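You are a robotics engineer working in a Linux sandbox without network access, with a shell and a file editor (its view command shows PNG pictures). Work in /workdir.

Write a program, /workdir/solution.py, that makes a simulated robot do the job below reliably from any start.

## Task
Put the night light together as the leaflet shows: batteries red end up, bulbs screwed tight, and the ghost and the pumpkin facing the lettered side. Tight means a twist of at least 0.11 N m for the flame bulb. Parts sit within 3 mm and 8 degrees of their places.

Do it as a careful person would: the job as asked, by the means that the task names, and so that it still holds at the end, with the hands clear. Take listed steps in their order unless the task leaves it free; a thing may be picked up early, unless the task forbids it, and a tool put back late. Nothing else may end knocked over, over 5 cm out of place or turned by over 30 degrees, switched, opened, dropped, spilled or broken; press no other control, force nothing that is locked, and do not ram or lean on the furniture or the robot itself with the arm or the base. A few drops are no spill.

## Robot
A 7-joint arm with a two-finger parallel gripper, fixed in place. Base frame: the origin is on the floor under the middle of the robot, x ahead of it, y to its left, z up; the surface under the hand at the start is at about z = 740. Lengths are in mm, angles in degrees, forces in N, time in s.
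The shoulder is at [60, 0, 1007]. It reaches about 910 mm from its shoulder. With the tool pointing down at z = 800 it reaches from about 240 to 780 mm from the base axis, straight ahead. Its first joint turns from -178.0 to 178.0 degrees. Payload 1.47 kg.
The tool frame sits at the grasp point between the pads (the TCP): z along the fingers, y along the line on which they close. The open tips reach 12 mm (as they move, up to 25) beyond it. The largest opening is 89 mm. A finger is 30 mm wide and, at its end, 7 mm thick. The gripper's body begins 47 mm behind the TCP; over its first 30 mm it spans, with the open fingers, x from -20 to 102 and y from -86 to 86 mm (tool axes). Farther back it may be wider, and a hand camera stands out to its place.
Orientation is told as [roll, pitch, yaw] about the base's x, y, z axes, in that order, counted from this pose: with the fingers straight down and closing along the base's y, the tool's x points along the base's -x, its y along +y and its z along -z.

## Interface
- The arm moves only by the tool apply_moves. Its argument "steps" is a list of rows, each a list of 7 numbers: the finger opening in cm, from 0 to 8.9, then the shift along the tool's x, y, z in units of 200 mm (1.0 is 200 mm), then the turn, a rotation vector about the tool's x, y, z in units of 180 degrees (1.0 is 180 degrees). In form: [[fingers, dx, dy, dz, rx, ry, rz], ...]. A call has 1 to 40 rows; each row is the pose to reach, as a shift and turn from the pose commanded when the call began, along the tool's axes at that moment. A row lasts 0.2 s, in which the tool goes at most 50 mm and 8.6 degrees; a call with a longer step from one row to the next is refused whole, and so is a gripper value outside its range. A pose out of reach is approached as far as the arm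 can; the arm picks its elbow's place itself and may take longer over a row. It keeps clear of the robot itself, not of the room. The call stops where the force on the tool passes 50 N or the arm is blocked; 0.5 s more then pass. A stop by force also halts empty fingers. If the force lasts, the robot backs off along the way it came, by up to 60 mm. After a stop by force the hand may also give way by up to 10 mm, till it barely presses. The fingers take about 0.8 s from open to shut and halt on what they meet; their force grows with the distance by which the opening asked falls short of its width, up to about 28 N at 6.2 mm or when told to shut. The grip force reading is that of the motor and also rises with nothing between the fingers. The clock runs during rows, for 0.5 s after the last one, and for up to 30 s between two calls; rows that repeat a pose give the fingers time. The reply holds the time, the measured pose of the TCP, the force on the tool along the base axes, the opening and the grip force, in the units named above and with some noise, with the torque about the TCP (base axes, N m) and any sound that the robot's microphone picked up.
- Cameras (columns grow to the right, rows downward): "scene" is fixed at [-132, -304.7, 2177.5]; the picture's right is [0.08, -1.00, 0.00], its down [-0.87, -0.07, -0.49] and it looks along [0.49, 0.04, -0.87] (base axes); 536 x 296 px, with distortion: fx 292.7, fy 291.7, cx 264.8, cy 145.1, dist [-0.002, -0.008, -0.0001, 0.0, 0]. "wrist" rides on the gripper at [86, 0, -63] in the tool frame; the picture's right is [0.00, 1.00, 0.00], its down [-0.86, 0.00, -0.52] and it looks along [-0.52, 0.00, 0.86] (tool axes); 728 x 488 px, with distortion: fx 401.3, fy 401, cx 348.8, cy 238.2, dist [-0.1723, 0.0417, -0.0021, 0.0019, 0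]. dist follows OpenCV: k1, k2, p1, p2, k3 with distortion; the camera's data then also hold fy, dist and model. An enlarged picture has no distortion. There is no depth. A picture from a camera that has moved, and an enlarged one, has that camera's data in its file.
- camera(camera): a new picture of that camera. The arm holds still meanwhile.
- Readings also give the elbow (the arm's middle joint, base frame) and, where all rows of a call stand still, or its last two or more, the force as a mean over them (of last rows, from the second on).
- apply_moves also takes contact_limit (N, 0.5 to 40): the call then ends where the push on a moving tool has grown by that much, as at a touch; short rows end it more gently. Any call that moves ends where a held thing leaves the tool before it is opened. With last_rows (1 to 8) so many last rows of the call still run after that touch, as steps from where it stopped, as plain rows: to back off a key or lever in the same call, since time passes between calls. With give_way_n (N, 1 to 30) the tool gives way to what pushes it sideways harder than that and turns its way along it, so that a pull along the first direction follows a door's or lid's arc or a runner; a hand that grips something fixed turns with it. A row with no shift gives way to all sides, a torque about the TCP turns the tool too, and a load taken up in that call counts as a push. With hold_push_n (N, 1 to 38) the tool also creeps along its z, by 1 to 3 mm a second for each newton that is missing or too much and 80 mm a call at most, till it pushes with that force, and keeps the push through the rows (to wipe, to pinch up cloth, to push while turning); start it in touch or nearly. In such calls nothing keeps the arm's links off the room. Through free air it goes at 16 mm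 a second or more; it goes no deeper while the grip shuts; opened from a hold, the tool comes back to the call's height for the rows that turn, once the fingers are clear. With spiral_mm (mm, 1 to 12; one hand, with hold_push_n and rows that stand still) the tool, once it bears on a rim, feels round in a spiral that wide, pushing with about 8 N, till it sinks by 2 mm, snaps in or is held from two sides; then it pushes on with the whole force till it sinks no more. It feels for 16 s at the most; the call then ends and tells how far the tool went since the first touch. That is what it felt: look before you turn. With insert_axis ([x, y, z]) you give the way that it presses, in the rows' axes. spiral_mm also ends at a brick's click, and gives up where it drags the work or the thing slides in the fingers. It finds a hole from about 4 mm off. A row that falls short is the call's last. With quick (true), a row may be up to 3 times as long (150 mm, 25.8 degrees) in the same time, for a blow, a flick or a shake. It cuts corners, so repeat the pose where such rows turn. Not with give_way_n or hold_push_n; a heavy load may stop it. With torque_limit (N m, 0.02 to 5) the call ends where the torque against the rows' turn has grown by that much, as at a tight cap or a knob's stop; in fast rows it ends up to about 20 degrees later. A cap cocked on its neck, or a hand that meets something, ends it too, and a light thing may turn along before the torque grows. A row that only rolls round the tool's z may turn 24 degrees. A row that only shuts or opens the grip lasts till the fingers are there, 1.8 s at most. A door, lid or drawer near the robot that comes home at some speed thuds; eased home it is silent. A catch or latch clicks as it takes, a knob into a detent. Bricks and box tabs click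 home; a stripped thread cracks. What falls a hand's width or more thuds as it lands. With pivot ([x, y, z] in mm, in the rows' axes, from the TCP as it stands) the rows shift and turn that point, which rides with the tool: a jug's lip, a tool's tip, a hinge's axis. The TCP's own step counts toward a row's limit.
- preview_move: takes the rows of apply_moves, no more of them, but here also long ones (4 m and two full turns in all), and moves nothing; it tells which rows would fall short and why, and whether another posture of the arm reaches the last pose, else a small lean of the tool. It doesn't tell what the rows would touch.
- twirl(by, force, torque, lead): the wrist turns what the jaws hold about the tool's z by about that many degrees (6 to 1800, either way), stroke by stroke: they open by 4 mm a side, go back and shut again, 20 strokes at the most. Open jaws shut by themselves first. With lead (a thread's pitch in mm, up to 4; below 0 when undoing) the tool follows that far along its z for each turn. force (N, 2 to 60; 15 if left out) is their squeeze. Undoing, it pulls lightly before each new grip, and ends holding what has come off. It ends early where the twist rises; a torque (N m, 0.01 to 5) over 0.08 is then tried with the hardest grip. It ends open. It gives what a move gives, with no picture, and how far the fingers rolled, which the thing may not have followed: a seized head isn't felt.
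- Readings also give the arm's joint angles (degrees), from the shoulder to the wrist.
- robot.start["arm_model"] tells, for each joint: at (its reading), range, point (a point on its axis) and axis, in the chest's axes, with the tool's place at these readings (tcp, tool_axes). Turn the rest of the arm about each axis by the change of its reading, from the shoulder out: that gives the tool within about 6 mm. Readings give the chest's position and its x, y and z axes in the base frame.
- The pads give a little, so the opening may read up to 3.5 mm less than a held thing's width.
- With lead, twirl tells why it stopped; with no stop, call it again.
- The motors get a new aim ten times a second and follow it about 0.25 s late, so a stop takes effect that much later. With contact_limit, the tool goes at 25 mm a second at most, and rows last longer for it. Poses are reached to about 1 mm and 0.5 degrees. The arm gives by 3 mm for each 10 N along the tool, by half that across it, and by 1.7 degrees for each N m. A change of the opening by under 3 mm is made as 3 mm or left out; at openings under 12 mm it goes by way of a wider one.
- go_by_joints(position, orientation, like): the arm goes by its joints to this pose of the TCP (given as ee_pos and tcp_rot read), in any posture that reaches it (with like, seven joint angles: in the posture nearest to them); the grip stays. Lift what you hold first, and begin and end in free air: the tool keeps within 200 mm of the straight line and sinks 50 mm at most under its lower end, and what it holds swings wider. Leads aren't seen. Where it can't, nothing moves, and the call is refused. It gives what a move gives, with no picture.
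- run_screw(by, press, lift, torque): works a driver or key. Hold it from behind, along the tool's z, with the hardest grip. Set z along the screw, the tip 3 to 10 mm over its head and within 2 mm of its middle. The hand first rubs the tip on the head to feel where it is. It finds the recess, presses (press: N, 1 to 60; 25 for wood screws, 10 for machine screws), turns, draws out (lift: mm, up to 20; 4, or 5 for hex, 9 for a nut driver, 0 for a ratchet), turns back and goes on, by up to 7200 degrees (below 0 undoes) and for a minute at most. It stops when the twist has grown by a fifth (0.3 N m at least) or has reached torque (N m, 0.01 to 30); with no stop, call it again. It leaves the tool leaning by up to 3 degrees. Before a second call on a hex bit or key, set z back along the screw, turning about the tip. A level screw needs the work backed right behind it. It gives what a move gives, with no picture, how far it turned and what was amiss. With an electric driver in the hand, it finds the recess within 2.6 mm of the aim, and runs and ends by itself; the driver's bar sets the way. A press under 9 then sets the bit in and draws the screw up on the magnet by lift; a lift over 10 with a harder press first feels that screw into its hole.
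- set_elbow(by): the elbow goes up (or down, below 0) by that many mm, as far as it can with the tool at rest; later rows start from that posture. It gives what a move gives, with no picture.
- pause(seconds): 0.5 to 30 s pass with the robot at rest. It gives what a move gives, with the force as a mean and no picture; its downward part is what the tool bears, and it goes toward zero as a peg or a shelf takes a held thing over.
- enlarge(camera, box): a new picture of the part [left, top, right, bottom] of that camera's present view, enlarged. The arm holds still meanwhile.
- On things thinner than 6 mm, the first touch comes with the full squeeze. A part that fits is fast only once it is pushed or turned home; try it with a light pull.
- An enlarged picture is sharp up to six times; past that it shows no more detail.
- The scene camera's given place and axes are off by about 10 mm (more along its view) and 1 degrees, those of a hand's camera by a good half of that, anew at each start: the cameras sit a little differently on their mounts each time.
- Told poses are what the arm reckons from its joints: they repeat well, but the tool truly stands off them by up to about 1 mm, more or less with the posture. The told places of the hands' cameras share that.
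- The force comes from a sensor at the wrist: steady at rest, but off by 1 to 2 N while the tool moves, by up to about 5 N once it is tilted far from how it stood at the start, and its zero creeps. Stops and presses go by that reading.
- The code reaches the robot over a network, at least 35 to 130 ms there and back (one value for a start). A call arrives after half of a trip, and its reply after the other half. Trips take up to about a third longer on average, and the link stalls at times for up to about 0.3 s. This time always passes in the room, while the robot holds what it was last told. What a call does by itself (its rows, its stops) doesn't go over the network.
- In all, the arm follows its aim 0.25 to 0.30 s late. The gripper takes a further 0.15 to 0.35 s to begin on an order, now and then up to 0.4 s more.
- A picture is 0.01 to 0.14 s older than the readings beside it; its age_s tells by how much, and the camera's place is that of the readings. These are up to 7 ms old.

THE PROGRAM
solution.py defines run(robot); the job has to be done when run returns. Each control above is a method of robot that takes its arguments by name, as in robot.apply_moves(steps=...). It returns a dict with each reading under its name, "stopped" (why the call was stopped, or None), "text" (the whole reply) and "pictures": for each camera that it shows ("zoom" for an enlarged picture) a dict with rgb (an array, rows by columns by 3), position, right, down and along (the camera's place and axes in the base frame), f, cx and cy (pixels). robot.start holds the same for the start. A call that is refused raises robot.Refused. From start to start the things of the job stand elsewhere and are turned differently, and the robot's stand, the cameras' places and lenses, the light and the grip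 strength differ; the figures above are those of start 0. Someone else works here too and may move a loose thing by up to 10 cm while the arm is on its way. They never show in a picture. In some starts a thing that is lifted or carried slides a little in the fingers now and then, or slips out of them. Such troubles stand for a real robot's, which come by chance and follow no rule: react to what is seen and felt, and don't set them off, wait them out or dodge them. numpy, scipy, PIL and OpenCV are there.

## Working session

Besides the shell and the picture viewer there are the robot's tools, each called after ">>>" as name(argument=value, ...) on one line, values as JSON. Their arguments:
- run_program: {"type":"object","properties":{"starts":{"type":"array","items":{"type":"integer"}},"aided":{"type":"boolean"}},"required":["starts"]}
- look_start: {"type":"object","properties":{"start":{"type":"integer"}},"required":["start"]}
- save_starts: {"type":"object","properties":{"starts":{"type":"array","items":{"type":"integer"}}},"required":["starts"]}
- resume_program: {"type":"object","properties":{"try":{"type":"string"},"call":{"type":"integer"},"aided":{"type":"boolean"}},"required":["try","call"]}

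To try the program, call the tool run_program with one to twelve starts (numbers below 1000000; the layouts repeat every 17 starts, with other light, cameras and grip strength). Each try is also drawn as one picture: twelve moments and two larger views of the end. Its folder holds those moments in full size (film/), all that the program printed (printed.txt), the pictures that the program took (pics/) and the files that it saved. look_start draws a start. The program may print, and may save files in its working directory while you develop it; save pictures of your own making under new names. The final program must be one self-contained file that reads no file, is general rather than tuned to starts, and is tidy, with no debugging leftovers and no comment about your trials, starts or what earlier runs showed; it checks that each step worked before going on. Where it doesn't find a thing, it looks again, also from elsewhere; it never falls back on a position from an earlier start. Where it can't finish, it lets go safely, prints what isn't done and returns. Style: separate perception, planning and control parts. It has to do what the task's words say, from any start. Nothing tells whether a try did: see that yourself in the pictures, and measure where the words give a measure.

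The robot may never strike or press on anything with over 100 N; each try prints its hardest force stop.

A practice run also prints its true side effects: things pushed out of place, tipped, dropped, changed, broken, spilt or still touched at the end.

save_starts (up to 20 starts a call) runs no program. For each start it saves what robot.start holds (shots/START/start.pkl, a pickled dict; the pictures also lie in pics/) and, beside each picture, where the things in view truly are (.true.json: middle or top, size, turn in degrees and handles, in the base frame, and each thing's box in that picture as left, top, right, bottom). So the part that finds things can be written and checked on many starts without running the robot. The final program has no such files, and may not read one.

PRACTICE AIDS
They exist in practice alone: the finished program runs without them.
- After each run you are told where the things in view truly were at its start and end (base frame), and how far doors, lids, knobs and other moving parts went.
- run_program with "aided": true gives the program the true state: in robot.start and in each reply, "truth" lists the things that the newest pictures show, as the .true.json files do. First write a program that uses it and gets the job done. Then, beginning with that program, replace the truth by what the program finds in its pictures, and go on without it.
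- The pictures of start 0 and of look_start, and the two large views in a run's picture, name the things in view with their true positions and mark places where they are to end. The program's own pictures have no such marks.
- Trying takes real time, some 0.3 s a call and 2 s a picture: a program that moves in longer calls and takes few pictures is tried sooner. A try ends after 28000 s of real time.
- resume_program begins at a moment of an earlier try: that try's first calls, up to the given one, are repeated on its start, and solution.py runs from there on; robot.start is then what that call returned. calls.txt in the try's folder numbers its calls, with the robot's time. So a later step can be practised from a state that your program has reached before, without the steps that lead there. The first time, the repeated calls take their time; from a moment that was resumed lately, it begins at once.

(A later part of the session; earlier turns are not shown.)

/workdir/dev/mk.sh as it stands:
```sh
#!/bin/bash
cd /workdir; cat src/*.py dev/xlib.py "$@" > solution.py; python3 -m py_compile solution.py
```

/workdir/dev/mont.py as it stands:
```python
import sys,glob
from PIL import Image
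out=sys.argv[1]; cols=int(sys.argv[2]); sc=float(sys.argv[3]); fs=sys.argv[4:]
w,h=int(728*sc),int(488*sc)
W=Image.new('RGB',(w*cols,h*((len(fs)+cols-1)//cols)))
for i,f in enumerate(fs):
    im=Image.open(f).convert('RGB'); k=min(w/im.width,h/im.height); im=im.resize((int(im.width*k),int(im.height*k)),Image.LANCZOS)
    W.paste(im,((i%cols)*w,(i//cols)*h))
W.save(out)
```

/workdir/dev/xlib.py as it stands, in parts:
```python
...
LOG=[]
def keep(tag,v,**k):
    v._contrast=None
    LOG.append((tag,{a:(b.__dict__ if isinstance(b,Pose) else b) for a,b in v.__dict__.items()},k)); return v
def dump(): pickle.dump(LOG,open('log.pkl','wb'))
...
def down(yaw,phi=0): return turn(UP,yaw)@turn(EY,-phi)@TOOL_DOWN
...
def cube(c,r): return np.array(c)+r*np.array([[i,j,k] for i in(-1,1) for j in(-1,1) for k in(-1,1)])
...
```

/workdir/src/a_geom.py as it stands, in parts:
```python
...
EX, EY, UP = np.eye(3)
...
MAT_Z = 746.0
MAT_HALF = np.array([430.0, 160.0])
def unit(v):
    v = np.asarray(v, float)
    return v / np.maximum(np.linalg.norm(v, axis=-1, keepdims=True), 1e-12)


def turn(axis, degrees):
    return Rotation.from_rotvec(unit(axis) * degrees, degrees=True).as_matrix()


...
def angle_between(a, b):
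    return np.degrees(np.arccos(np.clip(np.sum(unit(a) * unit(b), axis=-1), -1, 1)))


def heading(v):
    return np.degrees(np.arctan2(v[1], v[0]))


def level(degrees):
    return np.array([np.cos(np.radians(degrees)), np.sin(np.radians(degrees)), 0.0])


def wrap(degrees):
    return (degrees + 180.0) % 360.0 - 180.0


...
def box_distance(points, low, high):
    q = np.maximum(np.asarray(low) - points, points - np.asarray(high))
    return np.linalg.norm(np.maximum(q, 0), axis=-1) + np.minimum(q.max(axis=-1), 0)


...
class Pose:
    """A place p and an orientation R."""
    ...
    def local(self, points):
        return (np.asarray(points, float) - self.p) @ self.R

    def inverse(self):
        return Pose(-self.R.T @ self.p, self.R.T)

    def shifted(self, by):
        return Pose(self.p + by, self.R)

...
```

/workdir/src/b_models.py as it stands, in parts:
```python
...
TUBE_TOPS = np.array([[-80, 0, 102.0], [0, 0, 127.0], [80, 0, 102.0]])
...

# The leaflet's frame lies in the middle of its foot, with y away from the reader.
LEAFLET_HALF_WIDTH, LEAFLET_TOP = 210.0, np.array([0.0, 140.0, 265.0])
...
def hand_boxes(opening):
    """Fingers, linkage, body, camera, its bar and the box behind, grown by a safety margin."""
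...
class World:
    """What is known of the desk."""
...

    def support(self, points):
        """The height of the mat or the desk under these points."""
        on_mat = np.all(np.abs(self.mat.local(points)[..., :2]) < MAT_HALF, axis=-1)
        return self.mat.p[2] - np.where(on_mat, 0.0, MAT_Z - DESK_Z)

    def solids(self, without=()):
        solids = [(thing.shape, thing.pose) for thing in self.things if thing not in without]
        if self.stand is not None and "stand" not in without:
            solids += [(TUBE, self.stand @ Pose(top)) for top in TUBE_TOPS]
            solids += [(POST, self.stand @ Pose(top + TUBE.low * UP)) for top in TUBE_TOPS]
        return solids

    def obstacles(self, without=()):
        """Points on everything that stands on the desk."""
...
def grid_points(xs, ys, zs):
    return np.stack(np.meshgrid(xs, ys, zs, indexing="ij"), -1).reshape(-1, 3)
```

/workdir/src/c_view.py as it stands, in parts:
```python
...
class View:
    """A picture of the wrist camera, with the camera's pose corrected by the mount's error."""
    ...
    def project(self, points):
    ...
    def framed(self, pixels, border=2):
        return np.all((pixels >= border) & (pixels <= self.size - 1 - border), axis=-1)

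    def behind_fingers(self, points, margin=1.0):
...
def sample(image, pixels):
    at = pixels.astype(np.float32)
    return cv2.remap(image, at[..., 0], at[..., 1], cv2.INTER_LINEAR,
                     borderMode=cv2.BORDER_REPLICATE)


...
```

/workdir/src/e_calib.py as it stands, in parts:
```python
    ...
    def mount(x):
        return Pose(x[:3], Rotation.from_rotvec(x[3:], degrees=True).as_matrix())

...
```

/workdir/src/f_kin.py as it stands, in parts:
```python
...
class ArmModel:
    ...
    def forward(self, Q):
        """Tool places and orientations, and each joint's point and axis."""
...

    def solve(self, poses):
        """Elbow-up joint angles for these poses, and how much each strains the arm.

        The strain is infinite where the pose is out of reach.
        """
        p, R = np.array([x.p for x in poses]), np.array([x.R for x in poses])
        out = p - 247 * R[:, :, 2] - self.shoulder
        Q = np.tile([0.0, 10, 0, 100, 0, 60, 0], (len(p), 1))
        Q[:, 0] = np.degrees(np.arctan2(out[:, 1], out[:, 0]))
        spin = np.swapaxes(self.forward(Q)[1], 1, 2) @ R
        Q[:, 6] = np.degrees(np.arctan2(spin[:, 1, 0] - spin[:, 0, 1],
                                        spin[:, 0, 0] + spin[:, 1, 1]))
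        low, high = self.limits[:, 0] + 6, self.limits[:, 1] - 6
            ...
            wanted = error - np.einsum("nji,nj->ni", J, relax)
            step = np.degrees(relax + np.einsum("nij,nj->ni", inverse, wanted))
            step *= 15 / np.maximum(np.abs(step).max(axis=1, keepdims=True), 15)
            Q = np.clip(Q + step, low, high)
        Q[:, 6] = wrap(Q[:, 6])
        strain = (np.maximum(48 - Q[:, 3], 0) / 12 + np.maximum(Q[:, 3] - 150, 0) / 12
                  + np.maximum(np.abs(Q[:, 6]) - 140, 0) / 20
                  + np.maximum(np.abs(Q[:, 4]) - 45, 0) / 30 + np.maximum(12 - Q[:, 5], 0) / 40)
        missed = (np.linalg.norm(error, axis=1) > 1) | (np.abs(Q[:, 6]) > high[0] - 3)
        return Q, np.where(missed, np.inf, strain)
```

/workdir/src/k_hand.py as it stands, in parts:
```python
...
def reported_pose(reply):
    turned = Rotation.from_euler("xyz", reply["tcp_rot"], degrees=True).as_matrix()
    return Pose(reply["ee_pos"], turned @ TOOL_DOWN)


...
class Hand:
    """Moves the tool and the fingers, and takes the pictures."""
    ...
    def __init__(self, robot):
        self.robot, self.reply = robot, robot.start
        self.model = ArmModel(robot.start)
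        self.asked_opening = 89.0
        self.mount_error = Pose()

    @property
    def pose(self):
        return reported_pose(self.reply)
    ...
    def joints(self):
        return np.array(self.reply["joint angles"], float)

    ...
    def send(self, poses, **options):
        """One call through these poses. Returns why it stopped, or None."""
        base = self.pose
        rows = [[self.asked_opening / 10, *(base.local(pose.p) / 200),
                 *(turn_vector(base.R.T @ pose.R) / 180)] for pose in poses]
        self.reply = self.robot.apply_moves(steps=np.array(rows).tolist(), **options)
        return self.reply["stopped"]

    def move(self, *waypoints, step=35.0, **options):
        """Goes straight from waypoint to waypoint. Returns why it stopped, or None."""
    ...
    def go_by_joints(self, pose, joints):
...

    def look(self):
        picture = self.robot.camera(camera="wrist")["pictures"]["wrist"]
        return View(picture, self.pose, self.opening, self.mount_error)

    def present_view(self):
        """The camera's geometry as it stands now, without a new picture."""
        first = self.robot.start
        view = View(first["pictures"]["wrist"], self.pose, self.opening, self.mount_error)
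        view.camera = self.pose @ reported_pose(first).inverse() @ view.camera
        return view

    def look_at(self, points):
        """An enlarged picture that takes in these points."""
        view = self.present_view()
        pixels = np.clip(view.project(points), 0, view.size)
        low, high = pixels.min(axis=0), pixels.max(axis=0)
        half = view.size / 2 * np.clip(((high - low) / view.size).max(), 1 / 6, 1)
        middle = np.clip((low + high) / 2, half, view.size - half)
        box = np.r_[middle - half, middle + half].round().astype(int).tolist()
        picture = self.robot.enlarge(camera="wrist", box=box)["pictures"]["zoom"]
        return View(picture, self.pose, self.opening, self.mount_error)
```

>>> resume_program(try="runs/008_start10", call=82, aided=true)

```text
start 10: the program ran to its end; ended at 267 s after 60 calls; force stops 0; side effects: lights pumpkin is still touched; picture: runs/010_start10/film.png
truly, at the start (base frame, mm): candle stand middle [548.0, -240.0, 809.0], turned 82.0 degrees; drip collar middle [378.0, -41.0, 755.0], turned 62.0 degrees; battery middle [571.0, -14.0, 771.0], turned 82.0 degrees; drip collar middle [447.0, 196.0, 755.0], turned -157.0 degrees; battery middle [377.0, 191.0, 771.0], turned 44.0 degrees; drip collar middle [337.0, 133.0, 755.0], turned 101.0 degrees; battery middle [529.0, 261.0, 771.0], turned 11.0 degrees; ghost shade middle [481.0, -575.0, 776.0], turned -148.0 degrees; pumpkin shade middle [384.0, -325.0, 774.0], turned 0.0 degrees; candy corn shade middle [498.0, -460.0, 777.0], turned -16.0 degrees; flame bulb middle [338.0, -239.0, 761.0], turned -148.0 degrees; flame bulb middle [416.0, -577.0, 761.0], turned -99.0 degrees; flame bulb middle [335.0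, -424.0, 761.0], turned -140.0 degrees
truly, at the end (base frame, mm): candle stand middle [548.0, -239.0, 809.0], turned 82.0 degrees; drip collar middle [559.0, -160.0, 795.0], turned 112.0 degrees; drip collar middle [447.0, 197.0, 755.0], turned -157.0 degrees; battery middle [377.0, 191.0, 771.0], turned 44.0 degrees; drip collar middle [337.0, 133.0, 755.0], turned 101.0 degrees; battery middle [529.0, 261.0, 771.0], turned 11.0 degrees; pumpkin shade middle [396.0, 147.0, 948.0], turned 120.0 degrees; candy corn shade middle [558.0, -160.0, 891.0], turned 7.0 degrees; flame bulb middle [559.0, -160.0, 866.0], turned 157.0 degrees; flame bulb middle [336.0, -426.0, 762.0], turned -50.0 degrees; lamp board middle [452.0, -165.0, 751.0], turned -90.0 degrees
twirl t 189.6 [558.4, -161.3, 868.3] [0.0, -1.1, 59.8] F [0.1, -0.1, -0.2] T [0.01, 0.01, 0.0] op 45.2 0.0   {'mean force': [0.05, -0.21, -0.35], 'fingers rolled': 270.0, 'strokes': 3}
([559.0, -160.0, 867.0], -107.0, 0)
grip t 195.5 [558.9, -160.6, 867.8] [-0.1, 0.2, 169.8] F [0.3, 1.8, 0.1] T [-0.02, 0.01, 0.0] op 30.8 27.7   {'mean force': [0.13, 0.93, -0.11]}
164.6 0.0 -112.0  | 160.0 0.0 -117.0  | 154.8 0.01 -122.0  | 149.8 0.0 -127.0  | 145.0 0.01 -132.0  | 140.1 0.01 -136.0  | 134.9 0.0 -142.0  | 129.9 0.01 -147.0  | 125.1 0.01 -152.0  | 119.8 0.02 -157.0  | 115.2 0.01 -161.0  | 110.1 0.02 -166.0  | 104.8 0.01 -172.0  | 100.1 0.01 -177.0  | 95.0 0.03 178.0  | 90.0 0.1 173.0  | 85.2 0.13 169.0  | 80.0 0.18 163.0  | 75.4 0.16 159.0  | 70.6 0.33 157.0  |  t 220.1 [558.9, -160.6, 867.3] [-0.1, 0.1, 70.6] F [0.1, 0.2, 0.1] T [0.02, -0.02, 0.33] op 30.8 28.2   {'mean force': [0.12, 0.17, 0.07]}
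corn fit [ 499.2  -459.53  747.58] [-0. -0.  1.] 0.97
down t 230.1 [499.1, -459.4, 775.1] [0.1, 0.0, -10.0] F [0.2, 0.0, 0.1] T [0.02, 0.03, 0.0] op 64.0 0.0   
shut t 232.3 [499.1, -459.4, 774.9] [0.1, 0.0, -10.0] F [-0.1, -0.3, 0.2] T [0.06, -0.03, 0.0] op 46.7 21.8   {'mean force': [-0.16, -0.27, 0.14]}
lift t 233.7 [499.1, -459.3, 845.3] [0.1, 0.0, -10.0] F [-0.1, -0.3, -0.3] T [0.06, -0.01, -0.01] op 46.7 21.8   
 held [-0.12 -0.15 27.32] [ 0.  0. -1.] -> [-0.65  0.65 27.42] [ 0. -0. -1.] 0.96
 over [ 0.46 -0.62  1.09] [0. 0. 1.] 0.96 bulb [0.29 0.01 0.32] 0.92
 lower -29.0 t 245.5 [559.8, -160.1, 892.8] [0.2, 0.5, 10.3] F [1.3, -0.9, -0.6] T [0.03, -0.04, 0.0] op 46.7 21.5 STOP stopped in row 19: the force on the tool changed by as much as was asked; the commanded pose now lies on the r 
[([558.0, -160.0, 895.0], 5.0, 1)]
press t 247.1 [559.7, -160.2, 889.9] [0.1, 0.5, 10.3] F [0.4, -0.9, 0.5] T [0.02, -0.07, 0.0] op 46.7 21.8   
[([558.0, -160.0, 892.0], 5.0, 1)]
[([558.0, -160.0, 891.0], 7.0, 0)]
pumpkin fit [ 384.41 -325.31  747.14] [-0.  0.  1.] 0.96
down t 258.7 [384.4, -326.0, 779.7] [-0.1, 0.0, 90.3] F [-0.4, -0.1, 0.4] T [0.03, -0.05, -0.01] op 68.8 0.1   
shut t 260.9 [384.4, -325.7, 779.7] [-0.1, 0.0, 90.4] F [-0.3, -0.2, 0.3] T [0.04, -0.04, 0.0] op 53.2 27.3   {'mean force': [-0.24, -0.18, 0.32]}
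lift t 262.3 [384.2, -325.6, 850.0] [-0.1, 0.0, 90.4] F [-0.3, 0.0, -0.1] T [0.01, -0.04, -0.01] op 53.2 26.9   
 held [-0.39  0.05 32.56] [-0. -0. -1.] -> [-0.65 -0.92 32.83] [ 0.04 -0.   -1.  ] 0.86
[([385.0, -326.0, 845.0], 0.0, 0)]
```

```bash
cd /workdir; F=(runs/010_start10/pics/*zoom.png); python3 dev/mont.py /tmp/a.png 3 0.72 ${F[@]: -7:3} ${F[@]: -3}
```

```text
(no output)
```

View /tmp/a.png

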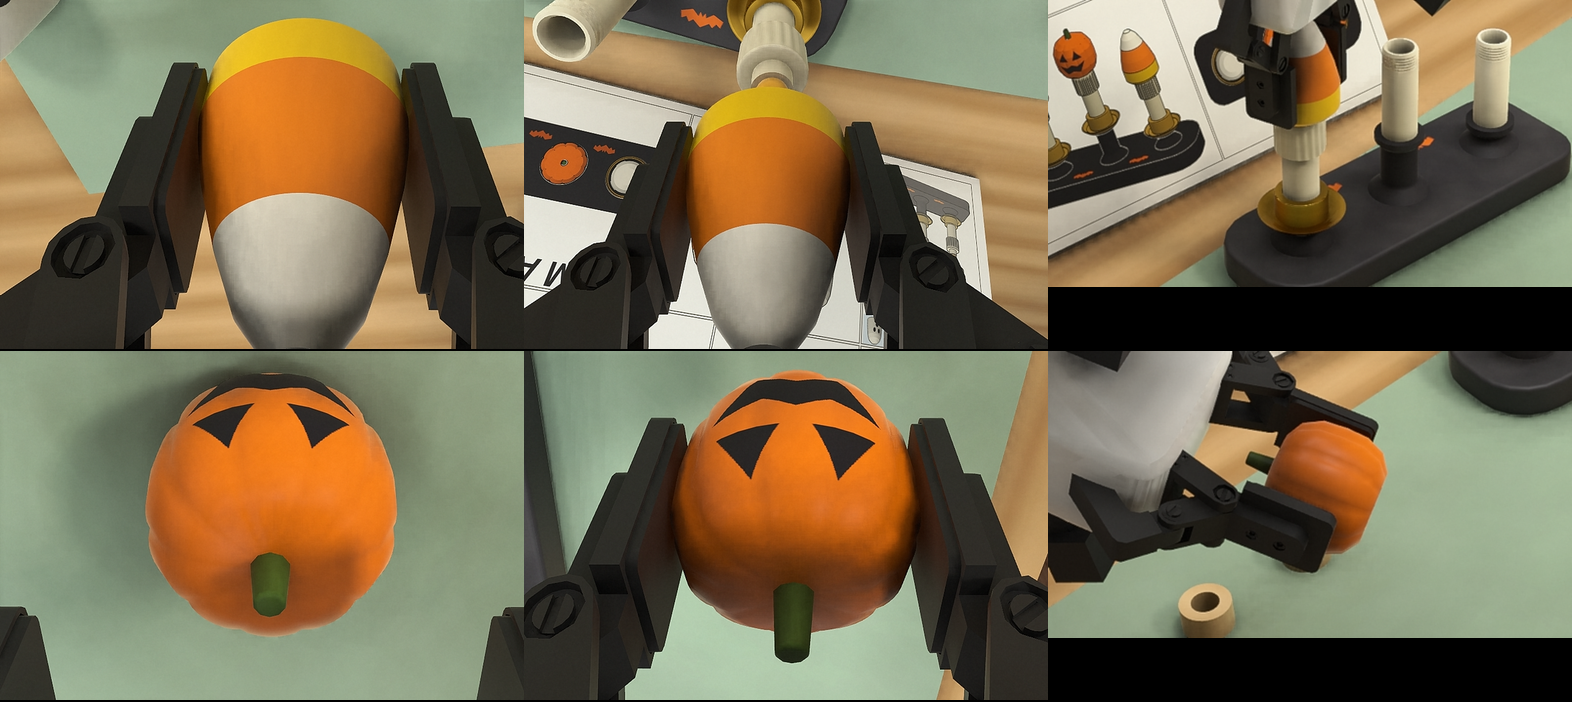

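```bash
cd /workdir && cat > src/g_plan.py <<'EOF'
CORNERS = grid_points([0, 0.5, 1], [0, 1], [0, 1])


def hand_points(opening):
    low, high = hand_boxes(opening)
    return (low[:, None] + CORNERS * (high - low)[:, None]).reshape(-1, 3)


def hand_gap(tool, opening, cloud):
    """The distance from the hand to the nearest of these points, 40 at most."""
    low, high = hand_boxes(opening)
    points = tool.local(cloud)
    points = points[np.all((points > low.min(0) - 40) & (points < high.max(0) + 40), axis=1)]
    return min(40.0, box_distance(points[:, None], low, high).min()) if len(points) else 40.0


def approach(tool):
    """The way by which the hand comes to a grasp and leaves it."""
    return unit(UP - 0.7 * tool.axis)


class Planner:
    """Finds poses and ways that the arm reaches and that touch nothing."""

    def __init__(self, model, world, mount):
        self.model, self.world, self.mount = model, world, mount

    def floor_gap(self, tool, opening):
        points = tool(hand_points(opening))
        return (points[:, 2] - self.world.support(points, slack=4.0)).min()

    def arm_gap(self, joints, cloud):
        """The room that the wrist and the forearm have."""
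        points = self.model.forward(joints[None])[2][0]
        balls = np.vstack([np.linspace(points[3], points[5], 8), np.linspace(points[5], points[6], 4)])
        tall = cloud[cloud[:, 2] > balls[:, 2].min() - 100][::3]
        nearest = np.linalg.norm(tall[:, None] - balls, axis=2).min() if len(tall) else np.inf
        return min(nearest, balls[:, 2].min() - MAT_Z) - 60

    def ceiling(self):
        """The height above which the hand passes over the stand and all parts."""
        tops = [pose(shape.cloud)[:, 2].max() for shape, pose in self.world.solids()]
        return max(tops + [MAT_Z + TUBE_TOPS[1, 2]]) + 15

    def _overhead(self, pose, points, ceiling):
        """This pose, raised over the ceiling and drawn back from the leaflet."""
        pose = pose.shifted(max(0.0, ceiling - pose(points)[:, 2].min()) * UP)
        leaflet = self.world.leaflet
        if leaflet is not None:
            x, y, z = leaflet.local(pose(points)).T
            beside = (np.abs(x) < LEAFLET_HALF_WIDTH + 60) & (z < LEAFLET_TOP[2] + 40)
            if beside.any():
                excess = (y - z * LEAFLET_TOP[1] / LEAFLET_TOP[2])[beside].max() + 35
                pose = pose.shifted(-max(0.0, excess) * leaflet.R[:, 1])
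        return pose

    def _within_reach(self, pose):
        inward = unit((self.model.shoulder - pose.p) * [1, 1, 0])
        options = [pose.shifted(d * inward) for d in (0, 15, 30, 50, 75, 105, 140, -30, -60)]
        Q, strain = self.model.solve(options, free_roll=True)
        best = np.argmin(np.where(np.isfinite(strain), np.arange(len(options)), 99))
        return options[best], Q[best]

    def route(self, start, joints, goal, opening, load):
        """Waypoints up, over everything, to above the goal, and the joint angles there."""
        points, ceiling = np.vstack([hand_points(opening), load]), self.ceiling()
        first, q_first = self._within_reach(self._overhead(start, points, ceiling))
        last, q_last = self._within_reach(self._overhead(goal, points, ceiling))
        q_first[6] = joints[6] + wrap(q_first[6] - joints[6])
        count = 1 + int(max(np.linalg.norm(last.p - first.p) / 34,
                            np.abs(q_last - q_first).max() / 7))
        t = np.arange(1, count + 1)[:, None] / count
        frames = self.model.forward(q_first + t * (q_last - q_first))[1]
        way = [self._overhead(Pose(p, R), points, ceiling)
               for p, R in zip(first.p + t * (last.p - first.p), frames)]
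        return [first] + way[:-1] + [last], q_last

    def tool_for_view(self, target, azimuth, elevation, distance, roll=0.0):
        """The tool pose from which the camera looks at the target toward this azimuth."""
        along = turn(level(azimuth + 90), elevation) @ level(azimuth)
        right = turn(along, roll) @ level(azimuth + 90)
        camera = Pose(target - distance * along, np.array([right, np.cross(along, right), along]).T)
        return camera @ self.mount.inverse()

    def best_free(self, tools, costs, joints, opening=89.0, room=20.0):
        """The cheapest of these tool poses that is in reach and in free air, or None."""
        Q, strain = self.model.solve(tools)
        total = np.asarray(costs) + strain + np.abs(Q[:, 6] - joints[6]) / 400
        cloud = self.world.obstacles()
        for i in np.argsort(total)[:np.isfinite(total).sum()]:
            if min(hand_gap(tools[i], opening, cloud), self.arm_gap(Q[i], cloud),
                   self.floor_gap(tools[i], opening) - 50) > room:
                return tools[i]
        return None

    def overview(self, target, joints, height=430.0):
        """A pose from which the camera looks about straight down on the target."""
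        outward = heading(target - self.model.shoulder)
        facing = outward if self.world.mat is None else heading(self.world.mat.R[:, 1])
        options = [(elevation, less, twist) for elevation in (88, 78, 68, 58)
                   for less in (0, 50, 100) for twist in (0, 25, -25, 50, -50)]
        tools = [self.tool_for_view(target, outward, elevation, height - less,
                                    180 + twist + wrap(outward - facing))
                 for elevation, less, twist in options]
        return self.best_free(tools, [(90 - elevation) / 20 + less / 60 + abs(twist) / 25
                                      for elevation, less, twist in options], joints)

    def close_view(self, target, joints, azimuth=None, elevation=50.0, distance=210.0):
        """A pose for a near look at the target, toward about this azimuth if one is given."""
        outward = heading(target - self.model.shoulder)
        options = [(az, el, roll) for el in (elevation, elevation + 12, elevation + 24)
                   for az in (np.arange(0, 360, 30) + outward + 15 if azimuth is None
                              else azimuth + np.array([0, 15, -15, 30, -30, 45, -45]))
                   for roll in (0, 35, -35, 80, -80, 180)]
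        tools = [self.tool_for_view(target, az, el, distance, roll) for az, el, roll in options]
        costs = [(0 if azimuth is None else abs(az - azimuth) / 20) + (el - elevation) / 12
                 + (angle_between(tool.axis, -UP) / 45) ** 2
                 for (az, el, _), tool in zip(options, tools)]
        return self.best_free(tools, costs, joints)


EOF
python3 - <<'EOF'
import re
p='/workdir/src/f_kin.py'; s=open(p).read()
s=s.replace("def solve(self, poses):","def solve(self, poses, free_roll=False):")
s=s.replace("        missed = (np.linalg.norm(error, axis=1) > 1) | (np.abs(Q[:, 6]) > high[0] - 3)\n","        missed = np.linalg.norm(error, axis=1) > 1\n        if not free_roll:\n            missed |= np.abs(Q[:, 6]) > self.limits[6, 1] - 10\n")
s=s.replace("        The strain is infinite where the pose is out of reach.\n","        The strain is infinite where the pose is out of reach; with free_roll the last\n        joint's range is left aside.\n")
open(p,'w').write(s)
p='/workdir/src/b_models.py'; s=open(p).read()
s=s.replace('''    def support(self, points):
        """The height of the mat or the desk under these points."""
        on_mat = np.all(np.abs(self.mat.local(points)[..., :2]) < MAT_HALF, axis=-1)
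''','''    def support(self, points, slack=0.0):
        """The height of the mat or the desk under these points."""
        if self.mat is None:
            return np.full(np.shape(points)[:-1], MAT_Z)
        on_mat = np.all(np.abs(self.mat.local(points)[..., :2]) < MAT_HALF + slack, axis=-1)
''')
s=s.replace('''# The leaflet's frame lies''','''# The leaflet's frame lies''')
open(p,'w').write(s)
p='/workdir/src/k_hand.py'; s=open(p).read()
s=s.replace('''        self.mount_error = Pose()
''','''        self.mount_error = Pose()
        self.first_picture = robot.start["pictures"]["wrist"]
        self.told_mount = self.pose.inverse() @ self._view(self.first_picture).told
''')
s=s.replace('''    def look(self):
        picture = self.robot.camera(camera="wrist")["pictures"]["wrist"]
        return View(picture, self.pose, self.opening, self.mount_error)
''','''    def _view(self, picture):
        return View(picture, self.pose, self.opening, self.mount_error)

    def look(self):
        return self._view(self.robot.camera(camera="wrist")["pictures"]["wrist"])
''')
s=s.replace('''        first = self.robot.start
        view = View(first["pictures"]["wrist"], self.pose, self.opening, self.mount_error)
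        view.camera = self.pose @ reported_pose(first).inverse() @ view.camera
''','''        view = self._view(self.first_picture)
        view.camera = self.pose @ self.told_mount @ self.mount_error
''')
s=s.replace('''        picture = self.robot.enlarge(camera="wrist", box=box)["pictures"]["zoom"]
        return View(picture, self.pose, self.opening, self.mount_error)
''','''        return self._view(self.robot.enlarge(camera="wrist", box=box)["pictures"]["zoom"])
''')
s=s.replace('''        return self.reply["stopped"]

    def move(''','''        short = [key for key in self.reply if key.startswith("out of reach")]
        return self.reply["stopped"] or (short[0] if short else None)

    def move(''')
open(p,'w').write(s)
EOF
cat > src/d1_mat.py <<'EOF'
PLAN_CELL = 3.0
PLAN_POINTS = grid_points(np.arange(-500, 1150, PLAN_CELL), np.arange(-1050, 1050, PLAN_CELL), [0])
PLAN_POINTS = PLAN_POINTS.reshape(550, 700, 3)


def greenish(rgb):
    r, g, b = np.moveaxis(rgb.astype(np.float32), -1, 0)
    return (g > 1.02 * r) & (2 * g - r - b > 0.17 * g) & (g > 45)


def plan_votes(views, masks, z):
    """For each cell of a floor plan at height z: how many views see it, how many in the mask."""
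    points = PLAN_POINTS + z * UP
    seen, marked = np.zeros((2,) + points.shape[:2])
    for view, mask in zip(views, masks):
        pixels = view.project(points)
        visible = view.framed(pixels)
        visible[visible] = ~view.behind_fingers(points[visible], margin=6.0)
        seen += visible
        marked += visible & (sample(mask.astype(np.float32), pixels) > 0.5)
    return seen, marked


def largest_patch(mask):
    count, labels, stats, _ = cv2.connectedComponentsWithStats(mask.astype(np.uint8))
    return labels == 1 + stats[1:, cv2.CC_STAT_AREA].argmax() if count > 1 else mask


def find_mat(views):
    """The pose of the part of the mat that is seen (y away from the robot), and if that is all."""
    seen, green = plan_votes(views, [greenish(cv2.blur(v.rgb, (5, 5))) for v in views], MAT_Z)
    mask = cv2.morphologyEx((green > 0.45 * seen).astype(np.uint8), cv2.MORPH_OPEN, np.ones((5, 5)))
    points = PLAN_POINTS[largest_patch(cv2.dilate(mask, np.ones((9, 9))) > 0) & (mask > 0)]
    if len(points) < 500:
        return None, False
    middle, size, angle = cv2.minAreaRect(points[:, :2].astype(np.float32))
    angle += 90 * (size[0] < size[1])
    angle += 180 * (level(angle + 90)[:2] @ middle < 0)
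    whole = np.all(np.abs(np.sort(size)[::-1] - 2 * MAT_HALF) < 30)
    return Pose([*middle, MAT_Z], turn(UP, angle)), bool(whole)


EOF
cat > dev/e8.py <<'EOF'
def travel(H,PL,goal):
    way,q=PL.route(H.pose,H.joints,goal,H.opening,np.zeros((0,3)))
    r=H.move(*way)
    if r or np.abs(H.joints-q).max()>30:
        if r: print('short',r[:30],np.round(H.joints),np.round(q))
        r=H.go_by_joints(way[-1],q)
        if r: print('gbj',r)
    r=H.move(goal)
    if r: print('fail',r)
def run(robot):
    H=Hand(robot); W=World(); PL=Planner(H.model,W,H.told_mount); TR={}
    def see(tag,v=None):
        v=v or H.look(); keep(tag,v); return v
    views=[keep('first',H.present_view())]
    mat,whole=find_mat(views)
    for k in range(4):
        T=PL.overview(mat.p,H.joints,520)
        if k==0:
            H.move(H.pose.shifted([0,0,max(0,1090-H.pose.p[2])])); r=H.go_by_joints(T,H.model.solve([T])[0][0])
            if r: print('first',r); travel(H,PL,T)
        else: travel(H,PL,T)
        views.append(see('find')); mat,whole=find_mat(views)
        if whole: break
    W.mat=mat; print('mat',k,mat.p,round(heading(mat.R[:,0]),1),whole)
    for u in (-390,-130,130,390):
        travel(H,PL,PL.overview(mat([u,0,0]),H.joints)); see('survey'); H.reply=robot.pause(seconds=.5)
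        for t in H.reply['truth']: TR[(t['name'],*np.round(np.array(t['centre'])/15))]=t
    T=list(TR.values()); LOG.append(('truth',{},{'t':T}))
    s=[t for t in T if 'stand' in t['name']][0]; W.stand=Pose([*s['centre'][:2],746],turn(UP,s['yaw']))
    c=W.stand([0,0,110]); az=heading(c-H.model.shoulder)
    for dy,ph,z,back in ((35,0,150,40),(110,0,110,0),(180,-25,190,20),(250,0,110,0),(290,-20,140,0)):
        o=[Pose(c+z*UP-(back+b)*level(az),down(az+dy+e,ph)) for b in (0,30,60) for e in (0,15,-15)]
        P=PL.best_free(o,np.arange(9)*.1,H.joints)
        if P is None: print('nocal',dy); continue
        travel(H,PL,P); see('cal')
    rng=np.random.default_rng(0); done=set()
    for t in T:
        if t['name'] in done or t['name'].split()[-1] in('stand','board','leaflet'): continue
        done.add(t['name']); X=np.array(t['centre'])
        az=t['yaw']+90+rng.uniform(-30,30) if 'shade' in t['name'] else None
        P=PL.close_view(X,H.joints,az,45,230) or PL.close_view(X,H.joints,None,45,230)
        if P is None: print('noview',t['name']); continue
        travel(H,PL,P); keep('close',H.look_at(cube(X,36)),t=t)
    dump()
EOF
dev/mk.sh dev/e8.py
```

```text
(no output)
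```

>>> run_program(starts=[0,3], aided=true)

```text
start 0: the program ran to its end; ended at 91 s after 57 calls; force stops 0; side effects: none; picture: runs/011_start0/film.png
truly, at the start (base frame, mm): candle stand middle [561.0, 163.0, 809.0], turned -132.0 degrees; drip collar middle [448.0, 263.0, 755.0], turned -138.0 degrees; battery middle [527.0, 275.0, 771.0], turned 43.0 degrees; drip collar middle [177.0, 385.0, 755.0], turned 27.0 degrees; battery middle [131.0, 462.0, 765.0], turned -69.0 degrees; drip collar middle [298.0, 429.0, 755.0], turned 135.0 degrees; battery middle [223.0, 346.0, 771.0], turned 40.0 degrees; ghost shade middle [675.0, -131.0, 776.0], turned 50.0 degrees; pumpkin shade middle [584.0, 327.0, 774.0], turned 124.0 degrees; candy corn shade middle [837.0, 4.0, 777.0], turned -122.0 degrees; flame bulb middle [562.0, 34.0, 761.0], turned -66.0 degrees; flame bulb middle [853.0, 148.0, 753.0], turned 35.0 degrees; flame bulb middle [761.0, -118.0, 761.0], turned -177.0 degrees; lamp board middle [501.0, 204.0, 751.0], turned -45.0 degrees
truly, at the end (base frame, mm): candle stand middle [561.0, 163.0, 809.0], turned -132.0 degrees; drip collar middle [448.0, 263.0, 755.0], turned -138.0 degrees; drip collar middle [177.0, 385.0, 755.0], turned 27.0 degrees; battery middle [131.0, 462.0, 765.0], turned -69.0 degrees; drip collar middle [298.0, 429.0, 755.0], turned 135.0 degrees; battery middle [223.0, 346.0, 771.0], turned 40.0 degrees; ghost shade middle [675.0, -131.0, 776.0], turned 50.0 degrees; candy corn shade middle [837.0, 4.0, 777.0], turned -122.0 degrees; flame bulb middle [562.0, 34.0, 761.0], turned -66.0 degrees; flame bulb middle [853.0, 148.0, 753.0], turned 35.0 degrees; flame bulb middle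 [761.0, -118.0, 761.0], turned -177.0 degrees; lamp board middle [501.0, 204.0, 751.0], turned -45.0 degrees; night light leaflet middle [698.0, 478.0, 873.0], turned -42.0 degrees
mat 0 [506.02 207.57 746.  ] -45.7 True

start 3: the program ran to its end; ended at 91 s after 61 calls; force stops 0; side effects: none; picture: runs/011_start3/film.png
truly, at the start (base frame, mm): candle stand middle [515.0, -144.0, 809.0], turned -88.0 degrees; drip collar middle [353.0, -144.0, 755.0], turned 29.0 degrees; battery middle [353.0, -276.0, 771.0], turned 176.0 degrees; battery middle [559.0, 54.0, 771.0], turned 4.0 degrees; drip collar middle [539.0, 167.0, 755.0], turned -58.0 degrees; ghost shade middle [284.0, -691.0, 770.0], turned 31.0 degrees; pumpkin shade middle [421.0, -410.0, 774.0], turned 80.0 degrees; candy corn shade middle [517.0, -583.0, 777.0], turned -110.0 degrees; flame bulb middle [301.0, -307.0, 761.0], turned -142.0 degrees; flame bulb middle [544.0, -481.0, 761.0], turned -71.0 degrees; flame bulb middle [434.0, -518.0, 761.0], turned -85.0 degrees; lamp board middle [402.0, -206.0, 751.0], turned -90.0 degrees
truly, at the end (base frame, mm): candle stand middle [515.0, -144.0, 809.0], turned -88.0 degrees; drip collar middle [353.0, -144.0, 755.0], turned 29.0 degrees; battery middle [353.0, -276.0, 771.0], turned 176.0 degrees; drip collar middle [300.0, 75.0, 755.0], turned 167.0 degrees; battery middle [444.0, 133.0, 771.0], turned 28.0 degrees; ghost shade middle [284.0, -691.0, 770.0], turned 31.0 degrees; pumpkin shade middle [421.0, -410.0, 774.0], turned 80.0 degrees; candy corn shade middle [517.0, -583.0, 777.0], turned -110.0 degrees; flame bulb middle [301.0, -307.0, 761.0], turned -142.0 degrees; flame bulb middle [544.0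, -481.0, 761.0], turned -71.0 degrees; flame bulb middle [434.0, -518.0, 761.0], turned -85.0 degrees; lamp board middle [402.0, -206.0, 751.0], turned -90.0 degrees
first it found no way there; nothing moved
mat 0 [ 405.3  -204.55  746.  ] -90.7 True
```

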